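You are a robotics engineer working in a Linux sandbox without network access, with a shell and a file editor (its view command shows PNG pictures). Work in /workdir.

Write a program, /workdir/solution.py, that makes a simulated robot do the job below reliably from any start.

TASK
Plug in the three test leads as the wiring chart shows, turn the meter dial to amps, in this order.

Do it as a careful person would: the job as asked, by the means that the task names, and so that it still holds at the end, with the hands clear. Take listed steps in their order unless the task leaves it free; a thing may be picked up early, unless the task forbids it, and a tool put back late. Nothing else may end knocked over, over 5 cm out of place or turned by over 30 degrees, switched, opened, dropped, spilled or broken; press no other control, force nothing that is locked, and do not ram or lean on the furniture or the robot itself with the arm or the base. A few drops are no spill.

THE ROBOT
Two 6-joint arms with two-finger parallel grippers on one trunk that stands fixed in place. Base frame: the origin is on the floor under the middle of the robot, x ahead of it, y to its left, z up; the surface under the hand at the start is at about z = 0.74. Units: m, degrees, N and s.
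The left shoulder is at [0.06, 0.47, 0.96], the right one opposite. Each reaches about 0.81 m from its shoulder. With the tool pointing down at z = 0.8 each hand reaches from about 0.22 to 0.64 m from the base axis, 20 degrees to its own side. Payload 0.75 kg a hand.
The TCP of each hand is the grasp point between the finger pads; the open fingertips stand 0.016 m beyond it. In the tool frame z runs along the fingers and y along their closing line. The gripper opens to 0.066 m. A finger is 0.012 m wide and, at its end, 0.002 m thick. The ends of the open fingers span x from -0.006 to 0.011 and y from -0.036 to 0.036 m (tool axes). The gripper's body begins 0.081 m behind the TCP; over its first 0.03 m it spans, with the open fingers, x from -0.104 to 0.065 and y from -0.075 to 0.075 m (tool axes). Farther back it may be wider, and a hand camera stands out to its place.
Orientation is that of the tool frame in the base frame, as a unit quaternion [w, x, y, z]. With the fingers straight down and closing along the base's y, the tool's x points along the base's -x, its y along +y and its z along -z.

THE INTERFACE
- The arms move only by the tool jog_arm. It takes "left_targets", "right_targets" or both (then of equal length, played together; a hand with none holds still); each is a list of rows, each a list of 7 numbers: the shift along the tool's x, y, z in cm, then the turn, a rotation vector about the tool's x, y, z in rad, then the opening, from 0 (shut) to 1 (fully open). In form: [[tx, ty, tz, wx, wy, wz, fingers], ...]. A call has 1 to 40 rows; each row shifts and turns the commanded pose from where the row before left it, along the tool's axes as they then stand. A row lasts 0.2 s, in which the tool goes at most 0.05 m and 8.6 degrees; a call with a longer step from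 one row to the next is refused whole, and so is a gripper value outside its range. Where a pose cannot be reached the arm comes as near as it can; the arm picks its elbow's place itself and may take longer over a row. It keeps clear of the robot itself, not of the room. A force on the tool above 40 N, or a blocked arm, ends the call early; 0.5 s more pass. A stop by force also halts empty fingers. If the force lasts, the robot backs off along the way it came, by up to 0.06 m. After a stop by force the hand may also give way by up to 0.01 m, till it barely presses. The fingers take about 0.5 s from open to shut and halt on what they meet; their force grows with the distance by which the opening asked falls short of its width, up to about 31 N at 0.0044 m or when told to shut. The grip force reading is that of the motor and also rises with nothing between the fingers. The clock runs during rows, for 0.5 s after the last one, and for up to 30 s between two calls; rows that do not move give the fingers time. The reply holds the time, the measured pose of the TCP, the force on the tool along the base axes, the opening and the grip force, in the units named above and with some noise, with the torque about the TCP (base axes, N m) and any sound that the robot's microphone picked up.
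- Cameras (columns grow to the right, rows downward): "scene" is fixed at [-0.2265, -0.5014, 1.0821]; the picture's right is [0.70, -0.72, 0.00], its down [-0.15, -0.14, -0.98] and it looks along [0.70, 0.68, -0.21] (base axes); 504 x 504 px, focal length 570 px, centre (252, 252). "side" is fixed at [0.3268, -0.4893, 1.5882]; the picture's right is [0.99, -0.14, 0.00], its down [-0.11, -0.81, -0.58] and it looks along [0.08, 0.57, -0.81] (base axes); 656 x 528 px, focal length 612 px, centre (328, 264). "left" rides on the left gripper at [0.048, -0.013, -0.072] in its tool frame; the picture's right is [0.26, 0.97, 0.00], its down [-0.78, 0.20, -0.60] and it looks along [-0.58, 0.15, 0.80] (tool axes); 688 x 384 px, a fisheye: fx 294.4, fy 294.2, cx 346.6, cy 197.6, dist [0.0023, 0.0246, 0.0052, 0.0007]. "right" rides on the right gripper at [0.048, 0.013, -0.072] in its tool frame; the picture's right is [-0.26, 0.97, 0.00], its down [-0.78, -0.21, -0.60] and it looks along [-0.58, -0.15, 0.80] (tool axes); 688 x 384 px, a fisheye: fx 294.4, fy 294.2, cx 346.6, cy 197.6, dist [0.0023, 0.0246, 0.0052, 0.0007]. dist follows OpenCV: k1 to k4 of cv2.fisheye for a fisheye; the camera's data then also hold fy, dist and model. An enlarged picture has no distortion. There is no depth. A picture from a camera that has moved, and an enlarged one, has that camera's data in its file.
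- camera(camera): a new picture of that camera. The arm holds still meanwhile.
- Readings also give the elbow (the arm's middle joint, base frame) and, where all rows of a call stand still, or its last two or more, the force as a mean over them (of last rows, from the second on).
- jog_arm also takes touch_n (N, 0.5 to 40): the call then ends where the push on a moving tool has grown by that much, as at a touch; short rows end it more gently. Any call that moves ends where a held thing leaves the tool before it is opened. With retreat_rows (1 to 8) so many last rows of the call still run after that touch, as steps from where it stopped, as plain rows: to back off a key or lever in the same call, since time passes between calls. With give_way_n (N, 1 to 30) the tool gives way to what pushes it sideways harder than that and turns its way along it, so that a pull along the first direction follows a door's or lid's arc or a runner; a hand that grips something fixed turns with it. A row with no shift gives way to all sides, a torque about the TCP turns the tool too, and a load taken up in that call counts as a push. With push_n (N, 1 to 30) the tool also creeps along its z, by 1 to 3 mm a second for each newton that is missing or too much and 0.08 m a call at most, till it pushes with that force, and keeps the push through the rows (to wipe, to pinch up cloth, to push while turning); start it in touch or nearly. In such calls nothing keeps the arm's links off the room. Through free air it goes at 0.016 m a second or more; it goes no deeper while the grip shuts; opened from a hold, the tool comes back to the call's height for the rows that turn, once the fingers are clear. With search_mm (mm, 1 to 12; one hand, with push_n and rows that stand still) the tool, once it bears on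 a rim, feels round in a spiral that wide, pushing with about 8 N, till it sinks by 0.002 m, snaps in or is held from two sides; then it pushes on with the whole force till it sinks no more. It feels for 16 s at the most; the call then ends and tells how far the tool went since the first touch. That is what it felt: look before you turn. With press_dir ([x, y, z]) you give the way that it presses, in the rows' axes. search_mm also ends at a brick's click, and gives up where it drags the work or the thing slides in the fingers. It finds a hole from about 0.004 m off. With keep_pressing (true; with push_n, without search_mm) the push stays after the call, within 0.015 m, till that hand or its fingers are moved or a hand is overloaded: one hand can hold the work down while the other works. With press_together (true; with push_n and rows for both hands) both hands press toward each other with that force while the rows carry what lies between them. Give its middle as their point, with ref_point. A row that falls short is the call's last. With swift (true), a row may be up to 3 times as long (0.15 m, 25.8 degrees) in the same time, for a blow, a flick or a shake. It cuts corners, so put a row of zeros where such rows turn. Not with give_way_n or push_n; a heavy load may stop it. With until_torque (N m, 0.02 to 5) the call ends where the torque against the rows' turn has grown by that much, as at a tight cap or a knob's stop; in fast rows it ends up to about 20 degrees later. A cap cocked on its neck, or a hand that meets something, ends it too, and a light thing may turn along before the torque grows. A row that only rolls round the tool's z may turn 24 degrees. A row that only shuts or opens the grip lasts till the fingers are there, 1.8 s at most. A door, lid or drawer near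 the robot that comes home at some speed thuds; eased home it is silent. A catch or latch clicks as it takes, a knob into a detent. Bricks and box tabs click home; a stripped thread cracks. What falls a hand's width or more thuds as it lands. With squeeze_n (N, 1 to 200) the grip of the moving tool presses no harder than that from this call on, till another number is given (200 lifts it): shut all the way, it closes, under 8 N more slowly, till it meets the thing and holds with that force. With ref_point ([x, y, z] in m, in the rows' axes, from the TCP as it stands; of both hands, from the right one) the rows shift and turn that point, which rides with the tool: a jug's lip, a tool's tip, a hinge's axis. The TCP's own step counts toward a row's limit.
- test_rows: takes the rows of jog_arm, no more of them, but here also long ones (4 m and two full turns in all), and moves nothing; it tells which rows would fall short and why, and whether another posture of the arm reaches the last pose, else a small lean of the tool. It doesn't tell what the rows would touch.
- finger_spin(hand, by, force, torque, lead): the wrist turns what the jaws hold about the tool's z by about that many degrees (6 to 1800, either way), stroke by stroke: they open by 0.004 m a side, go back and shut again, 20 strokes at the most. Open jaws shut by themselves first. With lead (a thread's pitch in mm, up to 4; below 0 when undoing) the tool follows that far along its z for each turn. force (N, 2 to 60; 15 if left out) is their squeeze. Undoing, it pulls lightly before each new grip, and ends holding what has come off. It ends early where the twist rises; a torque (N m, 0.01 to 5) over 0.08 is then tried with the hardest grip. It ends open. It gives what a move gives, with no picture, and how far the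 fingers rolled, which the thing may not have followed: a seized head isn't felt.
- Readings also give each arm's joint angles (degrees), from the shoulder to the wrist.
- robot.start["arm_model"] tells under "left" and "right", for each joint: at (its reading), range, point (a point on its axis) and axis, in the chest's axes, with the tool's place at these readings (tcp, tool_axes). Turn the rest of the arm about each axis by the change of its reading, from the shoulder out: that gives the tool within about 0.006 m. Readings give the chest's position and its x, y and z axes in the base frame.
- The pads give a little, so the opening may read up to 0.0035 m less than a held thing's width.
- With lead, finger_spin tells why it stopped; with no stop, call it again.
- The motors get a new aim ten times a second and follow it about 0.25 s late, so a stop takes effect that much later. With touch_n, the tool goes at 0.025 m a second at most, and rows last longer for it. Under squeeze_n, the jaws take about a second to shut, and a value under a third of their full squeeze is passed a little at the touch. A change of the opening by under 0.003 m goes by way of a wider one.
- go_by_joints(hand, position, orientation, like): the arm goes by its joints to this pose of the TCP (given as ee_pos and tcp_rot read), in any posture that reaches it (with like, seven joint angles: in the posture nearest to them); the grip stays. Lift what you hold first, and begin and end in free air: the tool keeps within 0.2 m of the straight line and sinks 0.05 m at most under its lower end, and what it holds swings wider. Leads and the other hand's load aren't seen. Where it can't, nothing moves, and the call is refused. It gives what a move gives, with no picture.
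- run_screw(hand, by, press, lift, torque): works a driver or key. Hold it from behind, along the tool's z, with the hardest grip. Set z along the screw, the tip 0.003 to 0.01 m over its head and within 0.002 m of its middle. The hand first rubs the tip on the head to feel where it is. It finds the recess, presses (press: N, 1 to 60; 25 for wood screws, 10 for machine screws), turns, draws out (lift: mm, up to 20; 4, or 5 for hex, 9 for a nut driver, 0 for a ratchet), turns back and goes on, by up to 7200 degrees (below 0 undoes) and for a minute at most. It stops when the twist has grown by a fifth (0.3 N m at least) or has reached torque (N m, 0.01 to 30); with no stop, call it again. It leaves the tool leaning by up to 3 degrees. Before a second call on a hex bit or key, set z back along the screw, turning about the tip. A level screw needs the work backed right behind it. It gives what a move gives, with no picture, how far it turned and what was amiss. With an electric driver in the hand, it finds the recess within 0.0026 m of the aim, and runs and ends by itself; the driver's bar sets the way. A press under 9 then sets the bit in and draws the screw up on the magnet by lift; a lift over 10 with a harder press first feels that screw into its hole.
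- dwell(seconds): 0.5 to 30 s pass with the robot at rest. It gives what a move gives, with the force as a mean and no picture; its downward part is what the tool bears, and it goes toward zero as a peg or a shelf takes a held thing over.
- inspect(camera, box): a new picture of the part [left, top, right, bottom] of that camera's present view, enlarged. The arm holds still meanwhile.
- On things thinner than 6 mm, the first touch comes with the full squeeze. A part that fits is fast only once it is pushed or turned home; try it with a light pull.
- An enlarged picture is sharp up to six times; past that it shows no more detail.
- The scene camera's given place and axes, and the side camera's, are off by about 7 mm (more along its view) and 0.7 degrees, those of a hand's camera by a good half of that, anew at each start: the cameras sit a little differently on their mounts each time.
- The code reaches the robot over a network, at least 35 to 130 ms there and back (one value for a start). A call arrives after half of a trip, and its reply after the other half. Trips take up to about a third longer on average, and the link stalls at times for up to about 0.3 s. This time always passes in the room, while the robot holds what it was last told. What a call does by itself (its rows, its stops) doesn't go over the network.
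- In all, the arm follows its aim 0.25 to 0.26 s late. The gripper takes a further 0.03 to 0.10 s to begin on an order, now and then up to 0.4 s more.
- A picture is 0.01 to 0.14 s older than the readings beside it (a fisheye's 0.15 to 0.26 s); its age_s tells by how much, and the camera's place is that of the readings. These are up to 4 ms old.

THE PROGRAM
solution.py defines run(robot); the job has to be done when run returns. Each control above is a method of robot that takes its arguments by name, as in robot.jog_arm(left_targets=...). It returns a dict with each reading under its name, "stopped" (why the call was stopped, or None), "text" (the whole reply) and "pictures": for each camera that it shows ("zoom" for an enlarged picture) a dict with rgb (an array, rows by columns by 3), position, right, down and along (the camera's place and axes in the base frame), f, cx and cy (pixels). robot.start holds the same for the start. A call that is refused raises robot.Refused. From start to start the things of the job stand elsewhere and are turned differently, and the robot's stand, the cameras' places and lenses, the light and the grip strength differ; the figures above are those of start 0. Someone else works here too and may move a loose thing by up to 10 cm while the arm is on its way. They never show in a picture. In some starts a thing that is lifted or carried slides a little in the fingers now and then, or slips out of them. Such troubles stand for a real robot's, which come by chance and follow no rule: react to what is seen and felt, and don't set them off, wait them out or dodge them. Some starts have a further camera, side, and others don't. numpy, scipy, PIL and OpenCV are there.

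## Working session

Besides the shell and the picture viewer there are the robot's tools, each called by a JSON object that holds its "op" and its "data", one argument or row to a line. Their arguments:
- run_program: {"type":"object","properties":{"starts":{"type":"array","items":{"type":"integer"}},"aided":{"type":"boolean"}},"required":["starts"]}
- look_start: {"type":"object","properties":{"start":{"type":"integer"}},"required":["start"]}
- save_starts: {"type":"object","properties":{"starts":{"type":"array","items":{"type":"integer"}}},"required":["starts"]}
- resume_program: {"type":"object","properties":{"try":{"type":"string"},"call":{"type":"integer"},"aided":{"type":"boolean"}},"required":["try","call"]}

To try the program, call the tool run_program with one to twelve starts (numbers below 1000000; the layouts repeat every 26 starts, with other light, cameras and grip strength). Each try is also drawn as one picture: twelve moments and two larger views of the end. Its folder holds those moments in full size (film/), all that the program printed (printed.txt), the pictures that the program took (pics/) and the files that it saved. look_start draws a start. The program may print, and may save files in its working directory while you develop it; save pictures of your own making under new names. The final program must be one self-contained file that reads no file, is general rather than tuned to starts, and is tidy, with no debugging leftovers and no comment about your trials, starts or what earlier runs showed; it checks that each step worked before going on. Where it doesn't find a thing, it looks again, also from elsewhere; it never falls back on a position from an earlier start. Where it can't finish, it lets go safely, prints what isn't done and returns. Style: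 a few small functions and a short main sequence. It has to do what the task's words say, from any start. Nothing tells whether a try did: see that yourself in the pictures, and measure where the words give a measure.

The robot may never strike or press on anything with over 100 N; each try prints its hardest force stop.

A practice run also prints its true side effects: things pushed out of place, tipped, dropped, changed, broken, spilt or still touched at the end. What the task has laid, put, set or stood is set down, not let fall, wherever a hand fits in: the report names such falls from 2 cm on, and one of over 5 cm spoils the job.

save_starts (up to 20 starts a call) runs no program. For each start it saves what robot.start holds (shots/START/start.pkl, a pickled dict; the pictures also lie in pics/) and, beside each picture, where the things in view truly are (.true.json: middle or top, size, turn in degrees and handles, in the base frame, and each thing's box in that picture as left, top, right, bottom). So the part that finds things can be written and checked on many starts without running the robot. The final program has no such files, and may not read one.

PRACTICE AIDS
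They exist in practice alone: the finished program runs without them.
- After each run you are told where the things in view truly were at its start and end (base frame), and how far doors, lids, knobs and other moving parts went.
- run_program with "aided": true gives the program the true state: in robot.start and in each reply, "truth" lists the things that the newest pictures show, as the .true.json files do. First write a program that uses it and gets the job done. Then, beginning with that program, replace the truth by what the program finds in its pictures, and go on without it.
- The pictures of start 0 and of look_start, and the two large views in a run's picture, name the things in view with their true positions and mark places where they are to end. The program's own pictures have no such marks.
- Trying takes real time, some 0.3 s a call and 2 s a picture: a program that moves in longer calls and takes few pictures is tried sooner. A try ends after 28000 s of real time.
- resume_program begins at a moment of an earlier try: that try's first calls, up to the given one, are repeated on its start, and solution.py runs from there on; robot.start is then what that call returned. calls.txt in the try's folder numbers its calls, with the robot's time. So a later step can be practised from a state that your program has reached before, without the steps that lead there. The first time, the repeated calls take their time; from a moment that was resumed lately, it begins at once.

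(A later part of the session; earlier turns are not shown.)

{"op": "run_program", "data": {
  "starts": [0,2,5,7,9,14],
  "aided": true
}}

```text
start 0: the program ran to its end; ended at 804 s after 493 calls; force stops 0; side effects: none; picture: runs/031_start0/film.png
truly, at the start (base frame, m): red test lead middle [0.312, 0.105, 0.743]; red banana plug middle [0.323, 0.367, 0.746], turned -87.0 degrees; red banana plug middle [0.301, -0.157, 0.746], turned -109.0 degrees; yellow test lead middle [0.389, 0.172, 0.743]; yellow banana plug middle [0.388, 0.369, 0.746], turned -72.0 degrees; yellow banana plug middle [0.391, -0.025, 0.746], turned -103.0 degrees; black test lead middle [0.432, 0.073, 0.743]; black banana plug middle [0.468, 0.288, 0.746], turned 102.0 degrees; black banana plug middle [0.367, -0.134, 0.746], turned 59.0 degrees; meter dial middle [0.58, -0.086, 0.782], turned to 0.0 degrees (shut 0.0, open 135.0); bench supply middle [0.59, 0.278, 0.81], turned -96.0 degrees; test jig middle [0.567, 0.085, 0.759], turned -103.0 degrees; teal microscope camera middle [0.353, 0.448, 0.759], turned -84.0 degrees; orange multimeter middle [0.591, -0.089, 0.758], turned -102.0 degrees; rubber eye cup middle [0.422, 0.472, 0.747], turned -90.0 degrees; eyepiece middle [0.488, 0.472, 0.764], turned -90.0 degrees
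truly, at the end (base frame, m): red test lead middle [0.441, 0.078, 0.76]; red banana plug middle [0.485, 0.259, 0.782], turned 84.0 degrees; red banana plug middle [0.492, -0.079, 0.746], turned -118.0 degrees; yellow test lead middle [0.545, -0.002, 0.888]; yellow banana plug middle [0.522, 0.075, 0.781], turned 8.0 degrees; yellow banana plug middle [0.525, -0.075, 0.789], turned 167.0 degrees; black test lead middle [0.488, 0.219, 0.779]; black banana plug middle [0.49, 0.318, 0.782], turned 84.0 degrees; black banana plug middle [0.531, 0.114, 0.781], turned 165.0 degrees; meter dial middle [0.58, -0.086, 0.782], turned to 0.0 degrees (shut 0.0, open 135.0); teal microscope camera middle [0.353, 0.448, 0.759], turned -84.0 degrees; red column knob middle [0.353, 0.517, 0.748], turned -90.0 degrees; rubber eye cup middle [0.422, 0.472, 0.747], turned -90.0 degrees; short spacer middle [0.353, 0.586, 0.751], turned -97.0 degrees; orange multimeter middle [0.591, -0.089, 0.758], turned -102.0 degrees; eyepiece middle [0.488, 0.472, 0.764], turned -90.0 degrees
truly, parts that move: meter dial turns from 0 (shut) to 135 (open) degrees: 0 at the start, 0 to 0 on the way, 0 at the end
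Trying again: the meter isn't where it was seen
Trying again: the meter isn't where it was seen
Trying again: the meter isn't where it was seen
Trying again: the meter isn't where it was seen
Trying again: the plug didn't go into meter A

start 2: the program ran to its end; ended at 801 s after 546 calls; force stops 0; side effects: none; picture: runs/031_start2/film.png
truly, at the start (base frame, m): red test lead middle [0.229, 0.015, 0.743]; red banana plug middle [0.223, 0.277, 0.746], turned -83.0 degrees; red banana plug middle [0.234, -0.247, 0.746], turned -105.0 degrees; yellow test lead middle [0.37, 0.144, 0.743]; yellow banana plug middle [0.383, 0.34, 0.746], turned -75.0 degrees; yellow banana plug middle [0.359, -0.053, 0.746], turned -155.0 degrees; black test lead middle [0.368, -0.02, 0.743]; black banana plug middle [0.294, 0.185, 0.746], turned -153.0 degrees; black banana plug middle [0.423, -0.23, 0.746], turned 24.0 degrees; meter dial middle [0.521, -0.107, 0.782], turned to 0.0 degrees (shut 0.0, open 135.0); teal microscope camera middle [0.303, 0.398, 0.759], turned -84.0 degrees; rubber eye cup middle [0.372, 0.422, 0.747], turned -90.0 degrees; eyepiece middle [0.438, 0.422, 0.764], turned -90.0 degrees; test jig middle [0.597, 0.026, 0.759], turned -77.0 degrees; bench supply middle [0.656, 0.252, 0.81], turned -63.0 degrees; orange multimeter middle [0.533, -0.107, 0.758], turned -91.0 degrees
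truly, at the end (base frame, m): red test lead middle [0.229, 0.015, 0.743]; red banana plug middle [0.223, 0.277, 0.746], turned -83.0 degrees; red banana plug middle [0.234, -0.247, 0.746], turned -105.0 degrees; yellow test lead middle [0.378, 0.221, 0.746]; yellow banana plug middle [0.411, 0.377, 0.748], turned -132.0 degrees; yellow banana plug middle [0.317, 0.036, 0.746], turned -19.0 degrees; black test lead middle [0.539, 0.088, 0.787]; black banana plug middle [0.55, 0.232, 0.782], turned -56.0 degrees; black banana plug middle [0.549, 0.04, 0.782], turned -166.0 degrees; meter dial middle [0.521, -0.107, 0.782], turned to 0.0 degrees (shut 0.0, open 135.0); orange multimeter middle [0.533, -0.107, 0.758], turned -91.0 degrees; teal microscope camera middle [0.303, 0.398, 0.759], turned -84.0 degrees; red column knob middle [0.303, 0.467, 0.748], turned -90.0 degrees; test jig middle [0.595, 0.028, 0.759], turned -80.0 degrees; rubber eye cup middle [0.372, 0.422, 0.747], turned -90.0 degrees; short spacer middle [0.303, 0.536, 0.751], turned -97.0 degrees
truly, parts that move: meter dial turns from 0 (shut) to 135 (open) degrees: 0 at the start, 0 to 0 on the way, 0 at the end
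Trying again: the jig isn't where it was seen
Trying again: the plug didn't go into jig +
Trying again: the jig isn't where it was seen
Trying again: the plug isn't in the fingers
Trying again: the plug isn't in the fingers
Trying again: the jig isn't where it was seen
Trying again: the plug isn't in the fingers

start 5: the program ran to its end; ended at 504 s after 303 calls; force stops 0; side effects: none; picture: runs/031_start5/film.png
truly, at the start (base frame, m): red test lead middle [0.305, 0.002, 0.743]; red banana plug middle [0.305, 0.263, 0.746], turned -85.0 degrees; red banana plug middle [0.304, -0.261, 0.746], turned -106.0 degrees; yellow test lead middle [0.475, -0.123, 0.743]; yellow banana plug middle [0.474, 0.075, 0.746], turned 19.0 degrees; yellow banana plug middle [0.493, -0.318, 0.746], turned 150.0 degrees; black test lead middle [0.439, -0.135, 0.743]; black banana plug middle [0.425, 0.082, 0.746], turned -73.0 degrees; black banana plug middle [0.454, -0.351, 0.746], turned -108.0 degrees; meter dial middle [0.557, -0.192, 0.782], turned to 0.0 degrees (shut 0.0, open 135.0); orange multimeter middle [0.569, -0.192, 0.758], turned -90.0 degrees; teal microscope camera middle [0.353, 0.298, 0.759], turned -84.0 degrees; bench supply middle [0.619, 0.101, 0.81], turned -116.0 degrees; rubber eye cup middle [0.422, 0.322, 0.747], turned -90.0 degrees; eyepiece middle [0.488, 0.322, 0.764], turned -90.0 degrees
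truly, at the end (base frame, m): red test lead middle [0.438, 0.004, 0.787]; red banana plug middle [0.513, 0.119, 0.782], turned -115.0 degrees; red banana plug middle [0.499, -0.166, 0.79], turned 142.0 degrees; yellow test lead middle [0.586, -0.149, 0.807]; yellow banana plug middle [0.589, -0.073, 0.781], turned 4.0 degrees; yellow banana plug middle [0.499, -0.192, 0.789], turned -179.0 degrees; black test lead middle [0.517, 0.085, 0.784]; black banana plug middle [0.539, 0.173, 0.782], turned 63.0 degrees; black banana plug middle [0.587, -0.033, 0.781], turned -167.0 degrees; meter dial middle [0.555, -0.192, 0.782], turned to 134.0 degrees (shut 0.0, open 135.0); short spacer middle [0.353, 0.435, 0.751], turned -97.0 degrees; red column knob middle [0.353, 0.367, 0.748], turned -90.0 degrees; long spacer middle [0.353, 0.505, 0.76], turned -85.0 degrees; teal microscope camera middle [0.353, 0.298, 0.759], turned -84.0 degrees; camera adapter middle [0.422, 0.472, 0.761], turned -90.0 degrees; rubber eye cup middle [0.422, 0.392, 0.747], turned -90.0 degrees
truly, parts that move: meter dial turns from 0 (shut) to 135 (open) degrees: 0 at the start, 0 to 135 on the way, 134 at the end
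Trying again: the left arm stopped early
All three leads are plugged in, and the dial points at amps.

start 7: the program ran to its end; ended at 805 s after 516 calls; force stops 0; side effects: none; picture: runs/031_start7/film.png
truly, at the start (base frame, m): red test lead middle [0.316, 0.098, 0.743]; red banana plug middle [0.303, 0.359, 0.746], turned -82.0 degrees; red banana plug middle [0.329, -0.164, 0.746], turned -103.0 degrees; yellow test lead middle [0.449, 0.2, 0.743]; yellow banana plug middle [0.418, 0.394, 0.746], turned -61.0 degrees; yellow banana plug middle [0.468, 0.005, 0.746], turned -85.0 degrees; black test lead middle [0.443, 0.09, 0.744]; black banana plug middle [0.464, 0.306, 0.746], turned -63.0 degrees; black banana plug middle [0.406, -0.123, 0.746], turned 178.0 degrees; meter dial middle [0.567, -0.128, 0.782], turned to 0.0 degrees (shut 0.0, open 135.0); orange multimeter middle [0.578, -0.13, 0.758], turned -103.0 degrees; bench supply middle [0.597, 0.271, 0.81], turned -72.0 degrees; test jig middle [0.578, 0.089, 0.759], turned -55.0 degrees; teal microscope camera middle [0.353, 0.448, 0.759], turned -84.0 degrees
truly, at the end (base frame, m): red test lead middle [0.46, 0.044, 0.762]; red banana plug middle [0.509, 0.21, 0.782], turned -63.0 degrees; red banana plug middle [0.509, -0.101, 0.782], turned 75.0 degrees; yellow test lead middle [0.557, -0.022, 0.811]; yellow banana plug middle [0.555, 0.049, 0.781], turned 5.0 degrees; yellow banana plug middle [0.512, -0.115, 0.789], turned -100.0 degrees; black test lead middle [0.465, 0.17, 0.78]; black banana plug middle [0.49, 0.267, 0.782], turned 106.0 degrees; black banana plug middle [0.532, 0.081, 0.781], turned -166.0 degrees; meter dial middle [0.567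, -0.128, 0.782], turned to 0.0 degrees (shut 0.0, open 135.0); teal microscope camera middle [0.353, 0.448, 0.759], turned -84.0 degrees; red column knob middle [0.353, 0.517, 0.748], turned -90.0 degrees; rubber eye cup middle [0.422, 0.472, 0.747], turned -90.0 degrees; short spacer middle [0.353, 0.586, 0.751], turned -97.0 degrees; rubber eye cup middle [0.422, 0.542, 0.747], turned -90.0 degrees; eyepiece middle [0.488, 0.472, 0.764], turned -90.0 degrees
truly, parts that move: meter dial turns from 0 (shut) to 135 (open) degrees: 0 at the start, 0 to 0 on the way, 0 at the end
Trying again: the meter isn't where it was seen
Trying again: the meter isn't where it was seen
Trying again: the plug didn't go into meter A

start 9: the program ran to its end; ended at 801 s after 537 calls; force stops 0; side effects: none; picture: runs/031_start9/film.png
truly, at the start (base frame, m): red test lead middle [0.329, 0.057, 0.743]; red banana plug middle [0.298, 0.317, 0.746], turned -140.0 degrees; red banana plug middle [0.368, -0.203, 0.746], turned -35.0 degrees; yellow test lead middle [0.353, 0.043, 0.744]; yellow banana plug middle [0.369, 0.239, 0.746], turned -43.0 degrees; yellow banana plug middle [0.324, -0.152, 0.746], turned -136.0 degrees; black test lead middle [0.389, 0.094, 0.743]; black banana plug middle [0.406, 0.31, 0.746], turned -83.0 degrees; black banana plug middle [0.373, -0.122, 0.746], turned -116.0 degrees; meter dial middle [0.536, -0.131, 0.782], turned to 0.0 degrees (shut 0.0, open 135.0); bench supply middle [0.56, 0.243, 0.81], turned -59.0 degrees; test jig middle [0.573, 0.038, 0.759], turned -63.0 degrees; orange multimeter middle [0.547, -0.134, 0.758], turned -103.0 degrees; teal microscope camera middle [0.303, 0.398, 0.759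], turned -84.0 degrees; rubber eye cup middle [0.372, 0.422, 0.747], turned -90.0 degrees; eyepiece middle [0.438, 0.422, 0.764], turned -90.0 degrees
truly, at the end (base frame, m): red test lead middle [0.361, -0.031, 0.751]; red banana plug middle [0.488, 0.164, 0.782], turned 177.0 degrees; red banana plug middle [0.365, -0.192, 0.748], turned 19.0 degrees; yellow test lead middle [0.558, -0.079, 0.849]; yellow banana plug middle [0.544, 0.001, 0.781], turned -9.0 degrees; yellow banana plug middle [0.481, -0.119, 0.789], turned 146.0 degrees; black test lead middle [0.461, 0.111, 0.781]; black banana plug middle [0.457, 0.215, 0.782], turned 82.0 degrees; black banana plug middle [0.527, 0.037, 0.781], turned -173.0 degrees; meter dial middle [0.536, -0.131, 0.782], turned to 0.0 degrees (shut 0.0, open 135.0); teal microscope camera middle [0.303, 0.398, 0.759], turned -84.0 degrees; red column knob middle [0.303, 0.467, 0.748], turned -90.0 degrees; rubber eye cup middle [0.372, 0.422, 0.747], turned -90.0 degrees; short spacer middle [0.303, 0.536, 0.751], turned -97.0 degrees; eyepiece middle [0.438, 0.422, 0.764], turned -90.0 degrees; rubber eye cup middle [0.372, 0.492, 0.747], turned -90.0 degrees
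truly, parts that move: meter dial turns from 0 (shut) to 135 (open) degrees: 0 at the start, 0 to 0 on the way, 0 at the end
Trying again: the left arm stopped early
Trying again: the left arm stopped early
Trying again: the jig isn't where it was seen
Trying again: the plug didn't go into jig +
Trying again: the meter isn't where it was seen
Trying again: the plug isn't in the fingers

start 14: the program ran to its end; ended at 609 s after 388 calls; force stops 4, the hardest at 40 N; side effects: none; picture: runs/031_start14/film.png
truly, at the start (base frame, m): red test lead middle [0.286, 0.112, 0.743]; red banana plug middle [0.255, 0.372, 0.746], turned -56.0 degrees; red banana plug middle [0.318, -0.148, 0.746], turned -110.0 degrees; yellow test lead middle [0.286, 0.052, 0.745]; yellow banana plug middle [0.314, 0.241, 0.746], turned -62.0 degrees; yellow banana plug middle [0.265, -0.14, 0.746], turned -104.0 degrees; black test lead middle [0.462, 0.203, 0.743]; black banana plug middle [0.51, 0.415, 0.746], turned -89.0 degrees; black banana plug middle [0.416, -0.009, 0.746], turned -125.0 degrees; meter dial middle [0.54, -0.069, 0.782], turned to 0.0 degrees (shut 0.0, open 135.0); bench supply middle [0.579, 0.278, 0.81], turned -96.0 degrees; orange multimeter middle [0.552, -0.072, 0.758], turned -105.0 degrees; test jig middle [0.522, 0.11, 0.759], turned -81.0 degrees; teal microscope camera middle [0.303, 0.498, 0.759], turned -84.0 degrees; eyepiece middle [0.438, 0.522, 0.764], turned -90.0 degrees; rubber eye cup middle [0.372, 0.522, 0.747], turned -90.0 degrees
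truly, at the end (base frame, m): red test lead middle [0.372, 0.064, 0.808]; red banana plug middle [0.473, 0.258, 0.782], turned 83.0 degrees; red banana plug middle [0.343, -0.125, 0.81], turned -179.0 degrees; yellow test lead middle [0.39, -0.155, 0.881]; yellow banana plug middle [0.428, -0.06, 0.783], turned 50.0 degrees; yellow banana plug middle [0.344, -0.15, 0.802], turned 94.0 degrees; black test lead middle [0.413, 0.148, 0.798]; black banana plug middle [0.479, 0.318, 0.782], turned 84.0 degrees; black banana plug middle [0.405, -0.027, 0.781], turned -145.0 degrees; meter dial middle [0.4, -0.146, 0.795], turned to 135.0 degrees (shut 0.0, open 135.0); teal microscope camera middle [0.303, 0.498, 0.759], turned -84.0 degrees; rubber eye cup middle [0.372, 0.522, 0.747], turned -90.0 degrees; red column knob middle [0.303, 0.567, 0.748], turned -90.0 degrees; eyepiece middle [0.438, 0.522, 0.764], turned -90.0 degrees; rubber eye cup middle [0.372, 0.592, 0.747], turned -90.0 degrees; short spacer middle [0.303, 0.636, 0.751], turned -97.0 degrees
truly, parts that move: meter dial turns from 0 (shut) to 135 (open) degrees: 0 at the start, 0 to 135 on the way, 135 at the end
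Trying again: the left arm stopped early
Trying again: the right arm stopped early
Trying again: the right arm stopped early
All three leads are plugged in, and the dial points at amps.
```

```bash
cd /workdir && ls && wc -l src/*.py && cat src/p1_geom.py src/p2_arm.py
```

```text
dev
pics
runs
shots
solution.py
src
src_028
start0
tools
v
   46 src/dbg.py
   68 src/p1_geom.py
  179 src/p2_arm.py
  208 src/p3_vision.py
  131 src/p4_bench.py
  466 src/p5_job.py
   29 src/x1.py
   13 src/x2.py
   70 src/x3.py
   25 src/x4.py
 1235 total
"""Plug in the three test leads as the wiring chart shows, then turn the meter's dial to amps.

Lengths are in mm and angles in degrees. A pose is a 4 x 4 matrix in the base frame.
"""
import collections
import contextlib
import itertools

import cv2
import numpy as np
from numpy.linalg import inv, norm
from scipy.spatial.transform import Rotation

# ---------------------------------------------------------------- geometry


def shift(x=0.0, y=0.0, z=0.0):
    pose = np.eye(4)
    pose[:3, 3] = x, y, z
    return pose


def turn(x=0.0, y=0.0, z=0.0):
    """The pose that turns by this rotation vector."""
    pose = np.eye(4)
    pose[:3, :3] = cv2.Rodrigues(np.radians([x, y, z]))[0]
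    return pose


def place(pose):
    return pose[:3, 3]


def tilted(pose, rotation):
    """The pose turned on the spot."""
    pose = pose.copy()
    pose[:3, :3] = rotation @ pose[:3, :3]
    return pose


def raised(pose, height):
    return shift(z=max(0, height - pose[2, 3])) @ pose


def distance(first, second):
    return norm(place(first) - place(second))


def carry(pose, points):
    return np.asarray(points, float) @ pose[:3, :3].T + pose[:3, 3]


def rotation_vector(pose):
    return Rotation.from_matrix(pose[:3, :3]).as_rotvec(degrees=True)


def heading(vector):
    return np.degrees(np.arctan2(vector[1], vector[0]))


def grid(*ranges):
    return np.array(list(itertools.product(*ranges)), float)


class Trouble(Exception):
    """A step didn't work."""


# ---------------------------------------------------------------- the arms

UPPER_ARM, FOREARM, HAND, ELBOW_BEND = 305.8, 300.0, 199.8, 11.23
LONGEST_SPAN = 590.0  # from shoulder to wrist; a straighter arm takes its own friction for a load
JOINT_RANGE = np.array([[-60, -100, 20, -173, 6, -173], [120, 68.5, 175, 173, 124, 173]])
JOINT_RESERVE = np.array([5, 5, 20, 14, 10, 14])
FRICTION_LAG = np.array([[-0.15, -1.5, -0.4, -0.3, -0.3, -0.3], [0.15, 0.7, 0.4, 0.3, 0.3, 0.3]])
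LAG_SPREAD = np.array([0.5, 1.4, 0.8, 0.15, 0.25, 0.15])
REVERSAL_DOUBT = np.array([0.06, 0.44, 0.16, 0.3, 0.15, 0.2])
SOFTNESS = np.array([0.33, 0.22, 0.2, 0.35, 0.35, 0.35])  # degrees that a joint yields for each N m
FULL_OPENING = 66.0


class Arm:
    """One arm, commanded joint by joint so that each joint's friction can be allowed for."""

    def __init__(self, robot, side):
        self.robot, self.side = robot, side
        self.sign = 1 if side == "right" else -1
        self.shoulder = np.array([60.0, -470.0 * self.sign, 960.0])
        self.lag = FRICTION_LAG.copy()  # command minus joint, while it moves backwards and forwards
        self.way = np.zeros(6)  # the way in which each joint moved last
        self.sag = np.zeros(6)  # any further lag that the joints show in free air
        self.tilt = np.eye(3)  # the hand's true attitude against its reading
        self.adrift = False  # whether the arm's aim may differ from the command kept here
        self.snapped = False  # whether a plug was heard to snap home
        self.read(robot.start)
        self.command, self.opening = self.joints, self.width

    def forward(self, joints, as_read=False):
        waist, shoulder, elbow, twist, pitch, roll = joints
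        pose = (shift(*self.shoulder) @ turn(z=self.sign * waist) @ turn(y=shoulder + ELBOW_BEND)
                @ shift(z=UPPER_ARM) @ turn(y=elbow - ELBOW_BEND - 90) @ shift(x=FOREARM)
                @ turn(x=self.sign * twist) @ turn(y=pitch + 90) @ turn(z=self.sign * roll) @ shift(z=HAND))
        return pose if as_read else tilted(pose, self.tilt)

    def inverse(self, pose, longest=UPPER_ARM + FOREARM - 0.01):
        pose = tilted(pose, self.tilt.T)
        wrist = place(pose) - HAND * pose[:3, 2] - self.shoulder
        span = np.clip(norm(wrist), 50, longest)
        rise = np.degrees(np.arcsin(wrist[2] / norm(wrist)))
        upper, fore = (np.degrees(np.arccos((a * a + span * span - b * b) / (2 * a * span)))
                       for a, b in ((UPPER_ARM, FOREARM), (FOREARM, UPPER_ARM)))
        shoulder = 90 - rise - upper - ELBOW_BEND
        hand = turn(y=rise - fore) @ turn(z=-heading(wrist)) @ pose
        return np.array([self.sign * heading(wrist), shoulder, fore - rise + 90 - shoulder,
                         self.sign * heading([-hand[2, 2], hand[1, 2]]),
                         np.degrees(np.arccos(np.clip(hand[0, 2], -1, 1))),
                         self.sign * heading([-hand[0, 0], hand[0, 1]])])

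    def jacobian(self, joints, held=np.eye(4)):
        """Shift and turn of a held frame for one degree of each joint."""
        pose = self.forward(joints) @ held
        moved = [self.forward(joints + change) @ held for change in np.eye(6) * 0.01]
        spins = [(other[:3, :3] @ pose[:3, :3].T)[[2, 0, 1], [1, 2, 0]] for other in moved]
        return np.c_[[place(other) - place(pose) for other in moved], np.degrees(spins)].T / 0.01

    def slack(self, pose):
        """How far the joints stay from their limits at this pose; below zero if it is out of easy reach."""
        joints = self.inverse(pose)
        return (np.minimum(joints - JOINT_RANGE[0], JOINT_RANGE[1] - joints) - JOINT_RESERVE).min()

    def level(self, seen, true):
        """Learn the hand's tilt from a known direction; returns the correction for what was seen."""
        fix = turn(*np.degrees(np.cross(seen, true) / norm(seen) / norm(true)))
        fix = shift(*place(self.pose)) @ fix @ shift(*-place(self.pose))
        self.tilt, self.pose = fix[:3, :3] @ self.tilt, fix @ self.pose
        return fix

    def forget_tilt(self):
        self.tilt, self.pose = np.eye(3), tilted(self.pose, self.tilt.T)

    def read(self, reply):
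        attitude = Rotation.from_quat(np.roll(reply[self.side + "_tcp_rot"], -1)).as_matrix()
        self.pose = tilted(shift(*np.multiply(reply[self.side + "_ee_pos"], 1000)), self.tilt @ attitude)
        self.joints = self.inverse(self.pose)
        self.force = np.array(reply[self.side + "_wrist_force"])
        self.width = reply[self.side + "_width"] * 1000
        self.snapped |= "snap" in reply["text"]

    def play(self, commands, rest=1):
        """Send joint commands as rows, with some rows of rest after them."""
        poses = [self.forward(self.command, as_read=True)]
        for command in commands:
            jump = inv(poses[-1]) @ self.forward(command, as_read=True)
            count = int(max(norm(place(jump)) / 42, norm(rotation_vector(jump)) / 7.5, norm(command - self.command) / 15)) + 1
            poses += [self.forward(joints, as_read=True) for joints in np.linspace(self.command, command, count + 1)[1:]]
            self.command = command
        steps = [inv(a) @ b for a, b in zip(poses, poses[1:])] + [np.eye(4)] * rest
        rows = np.array([[*place(step) / 10, *np.radians(rotation_vector(step)), min(self.opening / FULL_OPENING, 1)]
                         for step in steps]).tolist()
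        for first in range(0, len(rows), 40):
            reply = self.robot.jog_arm(**{self.side + "_targets": rows[first:first + 40]})
            self.read(reply)
            CALLS.append((SPY[0].n, self.side, self.command.copy(), self.joints, self.way, self.force, reply[self.side + "_wrist_torque"]))  #D
            if reply["stopped"] or "out of reach" in reply["text"]:
                self.command, self.way = self.joints, np.zeros(6)
                self.adrift |= not reply["stopped"]
                raise Trouble(f"the {self.side} arm stopped early")

    def rebase(self):
        """Give the arm its present pose as an absolute aim, since rows only ever add to the last aim."""
        self.relax()
        pose = self.forward(self.joints, as_read=True)
        with contextlib.suppress(self.robot.Refused):
            reply = self.robot.go_by_joints(hand=self.side, position=(place(pose) / 1000).tolist(),
                                            orientation=np.roll(Rotation.from_matrix(pose[:3, :3]).as_quat(), 1).tolist())
            self.command, self.adrift = self.joints, False
            self.read(reply)

    def grip(self, opening):
        self.opening = opening
        self.play([])

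    def relax(self):
        """Stop pressing on whatever the hand touches."""
        self.way = np.zeros(6)
        self.play([self.joints + self.lag.mean(0)], rest=0)

    def lead(self):
        """By how much the commands must lead the joints to keep them moving their present way."""
        return np.where(self.way == 0, self.lag.mean(0), np.where(self.way < 0, *self.lag))

    def line(self, start, goal, step=30):
        """Joints along a straight path of the fingers, while the wrist's joints turn evenly."""
        first, last = (np.clip(self.inverse(pose, LONGEST_SPAN), *JOINT_RANGE) for pose in (start, goal))
        start, goal = place(self.forward(first)), place(self.forward(last))
        count = int(max(norm(goal - start) / step, norm(last - first) / 7)) + 2
        path = np.linspace(first, last, count)[1:]
        for joints, point in zip(path, np.linspace(start, goal, count)[1:]):
            slope = self.jacobian(joints)[:3, :3]
            for _ in range(6):
                change = 0.6 * np.linalg.solve(slope.T @ slope + 0.3 * np.eye(3), slope.T @ (point - place(self.forward(joints))))
                if joints[2] + change[2] > min(first[2], last[2], 45) - 2:
                    joints[:3] += change
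        return path

    def move(self, *goals, step=30):
        """Go through these poses in straight lines, in free air."""
        commands, before = [], self.joints
        for start, goal in zip([self.pose, *goals], goals):
            for joints in self.line(start, goal, step):
                self.way = np.where(abs(joints - before) > 0.1, np.sign(joints - before), self.way)
                commands.append(joints + self.lead())
                before = joints
        self.play(commands)
        lag = np.clip(self.command - self.joints, FRICTION_LAG - LAG_SPREAD, FRICTION_LAG + LAG_SPREAD)
        self.lag = np.where([self.way < 0, self.way > 0], lag, self.lag)
        self.tare()
        say("   lag", (self.command - self.joints).round(2).tolist(), "way", self.way.astype(int).tolist(), "miss", place(self.pose) - place(goals[-1]))  #D

    def nudge(self, held, goal, axis):
        """Bring a held frame close to the goal, most of all across the axis, reversing few joints."""
        pose = self.pose @ held
        weight = np.eye(6) * 0.5
        weight[:3, :3] = 2 * np.eye(3) - 1.3 * np.outer(axis, axis)
        miss = weight @ np.r_[place(goal) - place(pose), rotation_vector(goal @ inv(pose))]
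        slope = weight @ self.jacobian(self.joints, held)
        doubt = (REVERSAL_DOUBT * norm(slope, axis=0)) ** 2
        choices = [np.linalg.solve(part.T @ part + 0.15 * np.eye(6), part.T @ miss)
                   for part in slope * grid(*[(0, 1)] * 6)[:, None]]
        change = min(choices, key=lambda c: norm(slope @ c - miss) ** 2 + doubt @ (c * self.way < 0))
        turning = (change != 0) & (np.sign(change) != self.way)
        lead = self.lead()
        self.way = np.where(turning, np.sign(change), self.way)
        self.play([self.command + self.lead() - lead + change], rest=0)

    def tare(self):
        self.sag = self.command - self.lead() - self.joints

    def strain(self, held):
        """How far the commanded place of a held frame lies beyond where it has got to."""
        return place(self.forward(self.command - self.lead() - self.sag) @ held) - place(self.pose @ held)

    def press(self, held, goal, force):
        """Keep a held frame at the goal, bearing with this force along its x axis."""
        torques = np.degrees(self.jacobian(self.joints, held)[:3].T @ goal[:3, 0]) * force / 1000
        self.play([self.inverse(goal @ inv(held)) + self.lead() + self.sag + SOFTNESS * torques], rest=0)
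```

```bash
cd /workdir && cat src/p3_vision.py
```

```text
# ---------------------------------------------------------------- what the things look like

GREEN, ORANGE, BRASS, WHITE = (75, 130, 100), (190, 90, 25), (170, 135, 60), (205, 200, 190)
GREY, LIGHT, DARK, BLUE = (62, 62, 64), (140, 145, 130), (35, 34, 32), (75, 90, 105)
COLOURS = {"black": (40, 40, 40), "yellow": (190, 155, 30), "red": (165, 40, 38)}
SOCKETS = {"supply": {"-": (-30, 38), "GND": (0, 38), "+": (30, 38)},
           "jig": {"-": (-20, -42), "+": (20, -42)},
           "meter": {"A": (-26, -68), "COM": (0, -68), "V": (26, -68)}}
CIRCLE = np.array([turn(z=angle)[:3, 0] for angle in range(0, 360, 10)])
BALL = np.vstack([carry(turn(x=angle), CIRCLE[::3]) for angle in range(0, 180, 30)])


def patch(colour, left, right, bottom, top, heights=(0,)):
    return [(colour, grid((left, right), (bottom, top), heights))]


def disc(colour, x, y, radius, z=0):
    return [(colour, CIRCLE * radius + (x, y, z))]


def cross(colour, x, y):
    return patch(colour, x - 3.8, x + 3.8, y - 0.8, y + 0.8) + patch(colour, x - 0.8, x + 0.8, y - 3.8, y + 3.8)


def sockets(device, colours, line):
    return [part for centre, colour in zip(SOCKETS[device].values(), colours)
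            for paint, radius in ((line, 8.55), (colour, 8.15), (line, 3.25), (DARK, 2.7))
            for part in disc(paint, *centre, radius)]


def cone(*rings):
    return np.vstack([carry(shift(x) @ turn(y=90), CIRCLE * radius) for x, radius in rings])


def rounded(corners, radius):
    return (corners[:, None] + BALL * radius).reshape(-1, 3)


# A look is the colour behind a thing, the part of its x-y plane that is compared, and its convex parts.
Look = collections.namedtuple("Look", "ground window parts")
FACES = {
    "supply": Look(GREEN, (-54, 54, 0, 138),
                   patch(LIGHT, -50.5, 50.5, 2, 135) + patch(DARK, -43.7, 43.7, 76, 117)
                   + patch(BLUE, -42.5, 42.5, 123.5, 129.5) + disc(DARK, -24, 63.7, 6.2) + disc(DARK, 24, 63.7, 6.2)
                   + patch(DARK, -33.5, -26.6, 22.5, 25.7) + cross(DARK, 30, 21.8)
                   + sockets("supply", (DARK, (35, 110, 50), COLOURS["red"]), (100, 105, 100))),
    "jig": Look(GREEN, (-52, 52, -58, 62),
                patch(GREY, -47.5, 47.5, -59, 59, (0, -30)) + patch((20, 80, 30), -31, 31, -8, 37, (2,))
                + patch(LIGHT, -28, -1, 10, 33, (4,)) + patch(BRASS, -42, 42, -5, 3, (4, 8))
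                + patch(LIGHT, -37, 37, 49, 55.4) + patch(WHITE, -40.7, -33.8, -40.8, -37.5) + cross(WHITE, 36.9, -41.4)
                + sockets("jig", (DARK, COLOURS["red"]), LIGHT)),
    "meter": Look(GREEN, (-50, 50, -90, 92),
                  patch(ORANGE, -47, 47, -91, 91, (-4, -36)) + patch(GREY, -41, 41, -85, 85)
                  + patch(LIGHT, -32.8, 32.8, 39.1, 71.3) + patch(LIGHT, -32.5, -1, 74.8, 81)
                  + sockets("meter", (COLOURS["red"], DARK, COLOURS["red"]), LIGHT)),
}
PIN = (165, 150, 125), cone((15, 1.9), (28.8, 1.9), (30.6, 1), (31, 0.3))
PLUGS = {name: Look(GREEN, (-37, 38, -13, 13),
                    [PIN, (colour, cone((-45, 1.8), (-27, 1.8))), (colour, cone((-27.3, 2.8), (-15, 4.5))),
                     (colour, rounded(grid((-13, 13), (-4, 4), (-4, 4)), 2))])
         for name, colour in COLOURS.items()}
DIAL = Look(DARK, (-19, 19, -12, 12), patch(WHITE, 5, 18, -1.5, 1.5))
SOCKET_ROWS = {"supply": (-46, 46, 14, 74), "jig": (-46, 46, -56, -28), "meter": (-46, 46, -89, -56)}


def fingertips(opening):
    """The look of the fingers, from the middle between their ends."""
    half = opening / 2
    finger = np.vstack([grid((-5, 5), (half, half + 1.5), [0]), grid((-15, 15), (half, half + 11.5), [-40])])
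    return Look(GREEN, (-20, 12, -half - 14, half + 14), [(DARK, finger), (DARK, finger * (1, -1, 1))])


# ---------------------------------------------------------------- seeing


def blur(image, sigma):
    return cv2.GaussianBlur(image, (0, 0), sigma)


def tones(rgb):
    """Brightness and two hues, on a scale on which shadows and colour casts are mere offsets."""
    return cv2.transform(np.log(np.float32(rgb) + 6), np.float32([[0.17, 0.17, 0.17], [1, -1, 0], [0, 0.6, -0.6]]))


def colour_masks(rgb):
    _, redness, yellowness = cv2.split(tones(rgb))
    return {"black": (abs(redness) < 0.18) & (yellowness < 0.15), "yellow": (abs(redness - 0.15) < 0.25) & (yellowness > 0.22),
            "red": (redness > 0.35) & (yellowness < 0.22)}


def hues(rgb):
    """Colour without brightness, in which a shiny thing shows only by its outline."""
    return cv2.transform(np.float32(rgb), np.float32([[0, 0, 0], [1, -1, 0], [0, 0.5, -0.5]]) / 150)


def texture(tone):
    """A picture's edges, all brought to the same contrast."""
    band = blur(tone, 1.0) - blur(tone, 3.5)
    return band / np.sqrt(blur(np.einsum("ijk,ijk->ij", band, band), 5) + 0.03 ** 2)[..., None]


class View:
    """An enlarged picture, in which things are found by comparing it with drawings of them."""

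    def __init__(self, picture, palette=tones):
        self.palette = palette
        self.rgb = np.ascontiguousarray(picture["rgb"])
        self.pose = shift(*np.multiply(picture["position"], 1000))
        self.pose[:3, :3] = np.transpose([picture[axis] for axis in ("right", "down", "along")])
        self.lens = np.array([[picture["f"], 0, picture["cx"]], [0, picture["f"], picture["cy"]], [0, 0, 1]])
        self.softened = [self.rgb] + [blur(self.rgb, 0.8 * 2 ** level) for level in range(4)]

    def unwarp(self, pose, window, cell):
        """What is seen in a window of the pose's x-y plane, and which cells are in the picture."""
        left, right, bottom, top = window
        seen = inv(self.pose) @ pose
        warp = self.lens @ seen[:3, [0, 1, 3]] @ [[cell, 0, left], [0, cell, bottom], [0, 0, 1]]
        level = int(np.clip(np.log2(cell * self.lens[0, 0] / norm(place(seen))) - 0.3, 0, 4))
        size = int((right - left) / cell), int((top - bottom) / cell)
        flags = cv2.WARP_INVERSE_MAP | cv2.INTER_LINEAR
        image = cv2.warpPerspective(self.softened[level], warp, size, flags=flags, borderMode=cv2.BORDER_REPLICATE)
        inside = cv2.warpPerspective(np.ones(self.rgb.shape[:2], np.uint8), warp, size, flags=flags)
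        return image, cv2.erode(inside, np.ones((5, 5), np.uint8))

    def flatten(self, pose, window, cell):
        image, inside = self.unwarp(pose, window, cell)
        return texture(self.palette(image)) * inside[..., None], inside

    def draw(self, look, pose, cell):
        """The texture that flatten would give if the thing stood at this pose."""
        left, right, bottom, top = look.window
        size = int((right - left) / cell), int((top - bottom) / cell)
        eye = place(inv(pose) @ self.pose)
        image = np.full((size[1] * 6, size[0] * 6, 3), look.ground, np.uint8)
        for colour, points in look.parts:
            flat = eye[:2] + (points - eye)[:, :2] * eye[2] / (eye[2] - points[:, 2:])
            corners = ((flat - (left, bottom)) / cell * 6 + 2.5) * 16
            cv2.fillConvexPoly(image, cv2.convexHull(np.int32(corners)), colour, shift=4)
        return texture(self.palette(cv2.resize(image, size, interpolation=cv2.INTER_AREA)))

    def search(self, look, guesses, reach, cell, count=1):
        """The best few places for the thing, with each guess slid about in its own x-y plane."""
        hits, steps = [], int(reach / cell)
        window = np.add(look.window, np.array([-1, 1, -1, 1]) * steps * cell)
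        for guess in guesses:
            drawing = self.draw(look, guess, cell)
            match = cv2.matchTemplate(self.flatten(guess, window, cell)[0], drawing, cv2.TM_CCORR) / norm(drawing) ** 2
            for _ in range(count):
                _, score, _, spot = cv2.minMaxLoc(match)
                hits.append((score, guess @ shift(*(np.array(spot) - steps) * cell)))
                cv2.circle(match, spot, 12, -1, -1)
        best = []
        for score, pose in sorted(hits, key=lambda hit: -hit[0]):
            if len(best) < count and all(distance(pose, other) > 20 for other in best):
                best.append(pose)
        return best

    def align(self, look, guess, cells, doubt=(20, 20, 20, 5, 5, 10)):
        """Refine a pose from coarse cells to fine ones; returns how well it fits (up to 1) and the pose."""
        pose, stiffness = guess, 3 / np.square(doubt)
        for cell in cells:
            for step in range(9):
                if step % 3 == 0:
                    drawing = self.draw(look, pose, cell)
                    energy = np.einsum("ijk,ijk->ij", drawing, drawing)
                    rows, columns = np.nonzero(blur(energy, 1.5) > 0.1)
                    points = np.c_[columns * cell + look.window[0], rows * cell + look.window[2], 0 * rows]
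                    rays = points - place(inv(pose) @ self.pose)
                    along_y, along_x = (slope[rows, columns] / cell for slope in np.gradient(drawing, axis=(0, 1)))
                    along_z = -(along_x * rays[:, :1] + along_y * rays[:, 1:2]) / rays[:, 2:]
                    slides = np.stack([along_x, along_y, along_z], -1)
                    slopes = np.concatenate([slides, np.radians(np.cross(points[:, None], slides))], -1).reshape(-1, 6)
                image, inside = self.flatten(pose, look.window, cell)
                both, own = (blur(np.einsum("ijk,ijk->ij", image, other), 3) for other in (drawing, image))
                likeness = np.clip(both / np.sqrt((own + 0.05) * (blur(energy, 3) + 0.05)), 0, 1)
                weighted = slopes.T * np.repeat((likeness ** 4 * inside)[rows, columns], 3)
                drift = inv(guess) @ pose
                pull = stiffness * np.r_[place(drift), rotation_vector(drift)]
                change = np.linalg.solve(weighted @ slopes + np.diag(stiffness),
                                         weighted @ (drawing - image)[rows, columns].ravel() - pull)
                pose = pose @ shift(*change[:3]) @ turn(*change[3:])
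        return (likeness * energy).sum() / (energy * (0.5 + 0.5 * inside)).sum(), pose

    def ground(self, height):
        """Where the middle of the picture meets this height."""
        ray = self.pose[:3, :3] @ inv(self.lens) @ [self.rgb.shape[1] / 2, self.rgb.shape[0] / 2, 1]
        return place(self.pose) + ray * (height - self.pose[2, 3]) / ray[2]

    def apart(self, first, second):
        """How far one pose lies beside the line of sight to another."""
        rays = [place(pose) - place(self.pose) for pose in (first, second)]
        return norm(np.cross(*rays)) / norm(rays[1])

    def colour(self, pose):
        """The name of the colour that a plug at this pose has."""
        pixels = carry(inv(self.pose) @ pose, grid(range(-10, 11, 2), (-2, 0, 2), [5])) @ self.lens.T
        columns, rows = np.int32(np.clip(pixels[:, :2] / pixels[:, 2:], 0, np.subtract(self.rgb.shape[1::-1], 1))).T
        masks = colour_masks([self.softened[1][rows, columns]])
        return max(masks, key=lambda name: masks[name].sum())

    def spots(self, colour, plane, reach):
        """The middles of those patches of this colour in a plane that have about the size of a plug."""
        image, inside = self.unwarp(plane, (-reach, reach, -reach, reach), 1)
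        thick = cv2.distanceTransform(colour_masks(image)[colour] * inside, cv2.DIST_L2, 5) > 4
        _, _, sizes, middles = cv2.connectedComponentsWithStats(np.uint8(thick))
        return [plane @ shift(*middle - reach) for size, middle in zip(sizes[:, -1], middles) if 40 < size < 500]
```

```bash
cd /workdir && cat src/p4_bench.py
```

```text
# ---------------------------------------------------------------- the bench, and how to reach things on it

TABLE = 740.0
UP = np.array([0.0, 0.0, 1.0])
BODIES = {"supply": ((-52, 0, -180), (52, 140, 0)), "jig": ((-48, -60, -30), (48, 60, 2)),
          "meter": ((-47, -91, -36), (47, 91, 2))}
STAND = ((-500, -420, 0), (180, 420, 835))
DIAL_TOP = shift(0, -12, 17)
PIN_TIP, PIN_LENGTH = shift(31), 16
HAND_POINTS = np.vstack(
    [grid((-x, x), (-y, y), [z]) for x, y, z in ((6, 11, 14), (11, 16, 0), (16, 20, -15), (21, 27, -30), (28, 37, -52))]
    + [grid((-20, 5, 30), range(-75, 76, 15), (-78, -103)), grid((40, 64), (-26, -9, 9, 26), (-73, -100)),
       grid((-108, -75, -45), (-21, 21), (-98, -130)), grid((-35, 35), (-35, 35), (-150, -200, -240))])
HAND_MARGINS = 0.06 * norm(HAND_POINTS - (0, 0, 14), axis=1)

Plug = collections.namedtuple("Plug", "score colour pose")
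Hold = collections.namedtuple("Hold", "lean side yaw", defaults=(0, 0))


def grasp(lean, side=0, yaw=0):
    """The tool's pose on a plug whose pin points along x: it leans over the cable, so that its camera sees the pin."""
    return shift(-5) @ turn(z=yaw) @ turn(x=side) @ turn(y=-lean) @ turn(x=180) @ shift(z=-10 - abs(lean) / 12)


def squared(hold):
    """The yaw that is left of a hold once the jaws have turned the plug square to themselves."""
    return 180 * round(hold.yaw / 180)


def above(tool, height):
    """The tool drawn back from a lying plug, which stays in sight between the fingers."""
    back = np.array([max(tool[2, 0], 0.15), 0, tool[2, 2]])
    return tool @ shift(*back * height / norm(back))


def facing(mouth, pin):
    """The tool drawn back from a socket, so that its camera sees the socket beyond the pin."""
    return mouth @ inv(pin) @ shift(*place(pin) - (44, 0, 85))


class Bench:
    """Where the devices and the loose plugs were last seen, and which sockets are filled."""

    def __init__(self):
        self.faces, self.plugs, self.filled = {}, [], set()
        self.unseen = set(FACES)  # the devices that have to be looked for
        self.tried = collections.Counter()  # the arms and holds tried since the last plug went in

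    def socket(self, device, name, bearing=0):
        """The frame of a socket's mouth, with x into the hole and z towards the hand."""
        return self.faces[device] @ shift(*SOCKETS[device][name]) @ turn(z=bearing) @ turn(y=90)

    def clearance(self, tool):
        boxes = [(np.eye(4), STAND)] + [(face, BODIES[device]) for device, face in self.faces.items()]
        boxes += [(self.socket(*socket), ((-65, -6, -6), (0, 6, 6))) for socket in self.filled]
        gaps = []
        for pose, (low, high) in boxes:
            points = carry(inv(pose) @ tool, HAND_POINTS)
            outside = np.maximum(low - points, points - high)
            gaps.append(norm(np.maximum(outside, 0), axis=1) + np.minimum(outside.max(1), 0) - HAND_MARGINS)
        return np.min(gaps)

    def ease(self, arm, tool, *approach):
        """Above zero if the arm can work at this pose, and the higher the more room it has."""
        slack, wrist_bend = arm.slack(tool), arm.inverse(tool)[4]
        return slack if slack < 0 else min(15, 2 * slack, wrist_bend / 2 - 7, *map(self.clearance, (tool, *approach)))

    def picks(self, arms, plug, leans, sides, yaws):
        """The arms and holds that can take a plug, each with its merit."""
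        for arm, hold in itertools.product(arms, map(Hold._make, grid(leans, sides, yaws))):
            tool = plug @ grasp(*hold)
            ease = self.ease(arm, tool, above(tool, 40), above(tool, 80))
            stale = sum(count for (side, other), count in self.tried.items()
                        if side == arm.side and norm(np.subtract(other, hold)) < 12)
            if ease > 0:
                yield ease - 0.6 * abs(hold.side) - 0.25 * abs(hold.yaw - squared(hold)) - 6 * stale, arm, hold

    def best_bearing(self, arm, socket, hold):
        """From which side of a socket the hand works best; returns the merit and the bearing."""
        middle, span = (90, 30) if socket[0] == "supply" else (-90, 100)
        options = [(-np.inf, middle)]
        for offset in range(-span, span + 1, 10):
            mouth, pin = self.socket(*socket, middle + offset), inv(hold) @ PIN_TIP
            ease = min(self.ease(arm, mouth @ shift(PIN_LENGTH) @ inv(pin)), self.ease(arm, facing(mouth, pin)) + 5)
            if ease > 0:
                options.append((ease - 7 * abs(offset) / span, middle + offset))
        return max(options)

    def plan_plugging(self, arms, plug, socket):
        """An arm and a hold with which the plug can be both picked up and pushed in, if there are any."""
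        options = []
        for arm, lean in itertools.product(arms, (40, 33, 26)):
            merit = self.best_bearing(arm, socket, grasp(lean))[0] + 0.6 * lean
            if np.isfinite(merit):
                options += [(merit + ease, arm, hold)
                            for ease, _, hold in self.picks([arm], plug, [lean], range(-14, 15, 7), range(-24, 25, 12))]
        return max(options, key=lambda option: option[0])[1:] if options else None

    def free_spots(self, plug, anchor):
        """Poses on the clear part of the table, the handiest first."""
        front = min(self.socket(device, name)[0, 3] for device in SOCKETS for name in SOCKETS[device])
        right, left = self.faces["meter"][1, 3] - 90, self.faces["supply"][1, 3] + 100
        others = [other.pose for other in self.plugs if distance(other.pose, plug) > 20]
        spots = []
        for x, y, swing in grid(np.arange(290, max(front - 60, 330), 25), np.arange(right, left, 25), range(-180, 180, 15)):
            spot = shift(x, y, TABLE + 6) @ turn(z=heading(plug[:, 0]) + swing)
            crowding = max([0] + [70 - distance(spot, other) for other in others])
            if anchor is None or 110 < distance(spot, anchor) < 340:
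                spots.append((distance(spot, plug) / 25 + abs(swing) / 6 + crowding / 2, spot))
        return sorted(spots, key=lambda spot: spot[0])

    def plan_shifting(self, arms, plug, socket, anchor):
        """An arm, a hold and the tool's pose for laying a plug where it can be taken up properly."""
        able = [arm for arm in arms if np.isfinite(self.best_bearing(arm, socket, grasp(40))[0])]
        handy = list(itertools.islice(((cost, spot) for cost, spot in self.free_spots(plug, anchor)
                                       if any(arm.slack(spot @ grasp(40)) > 8 and self.clearance(spot @ grasp(40)) > 20
                                              for arm in able)), 150))
        picks = [*self.picks(arms, plug, range(-26, 41, 11), range(-20, 21, 10), range(-30, 31, 15)),
                 *self.picks(arms, plug, range(-26, 20, 11), range(-20, 21, 10), range(150, 211, 15))]
        options = []
        for merit, arm, hold in sorted(picks, key=lambda pick: -pick[0])[:40]:
            for cost, spot in handy:
                tool = spot @ grasp(hold.lean, 0, squared(hold))
                if self.ease(arm, tool) > 4:
                    options.append((merit - cost, arm, hold, tool))
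                    break
        if not options:
            raise Trouble("a plug lies out of reach")
        return max(options, key=lambda option: option[0])[1:]
```

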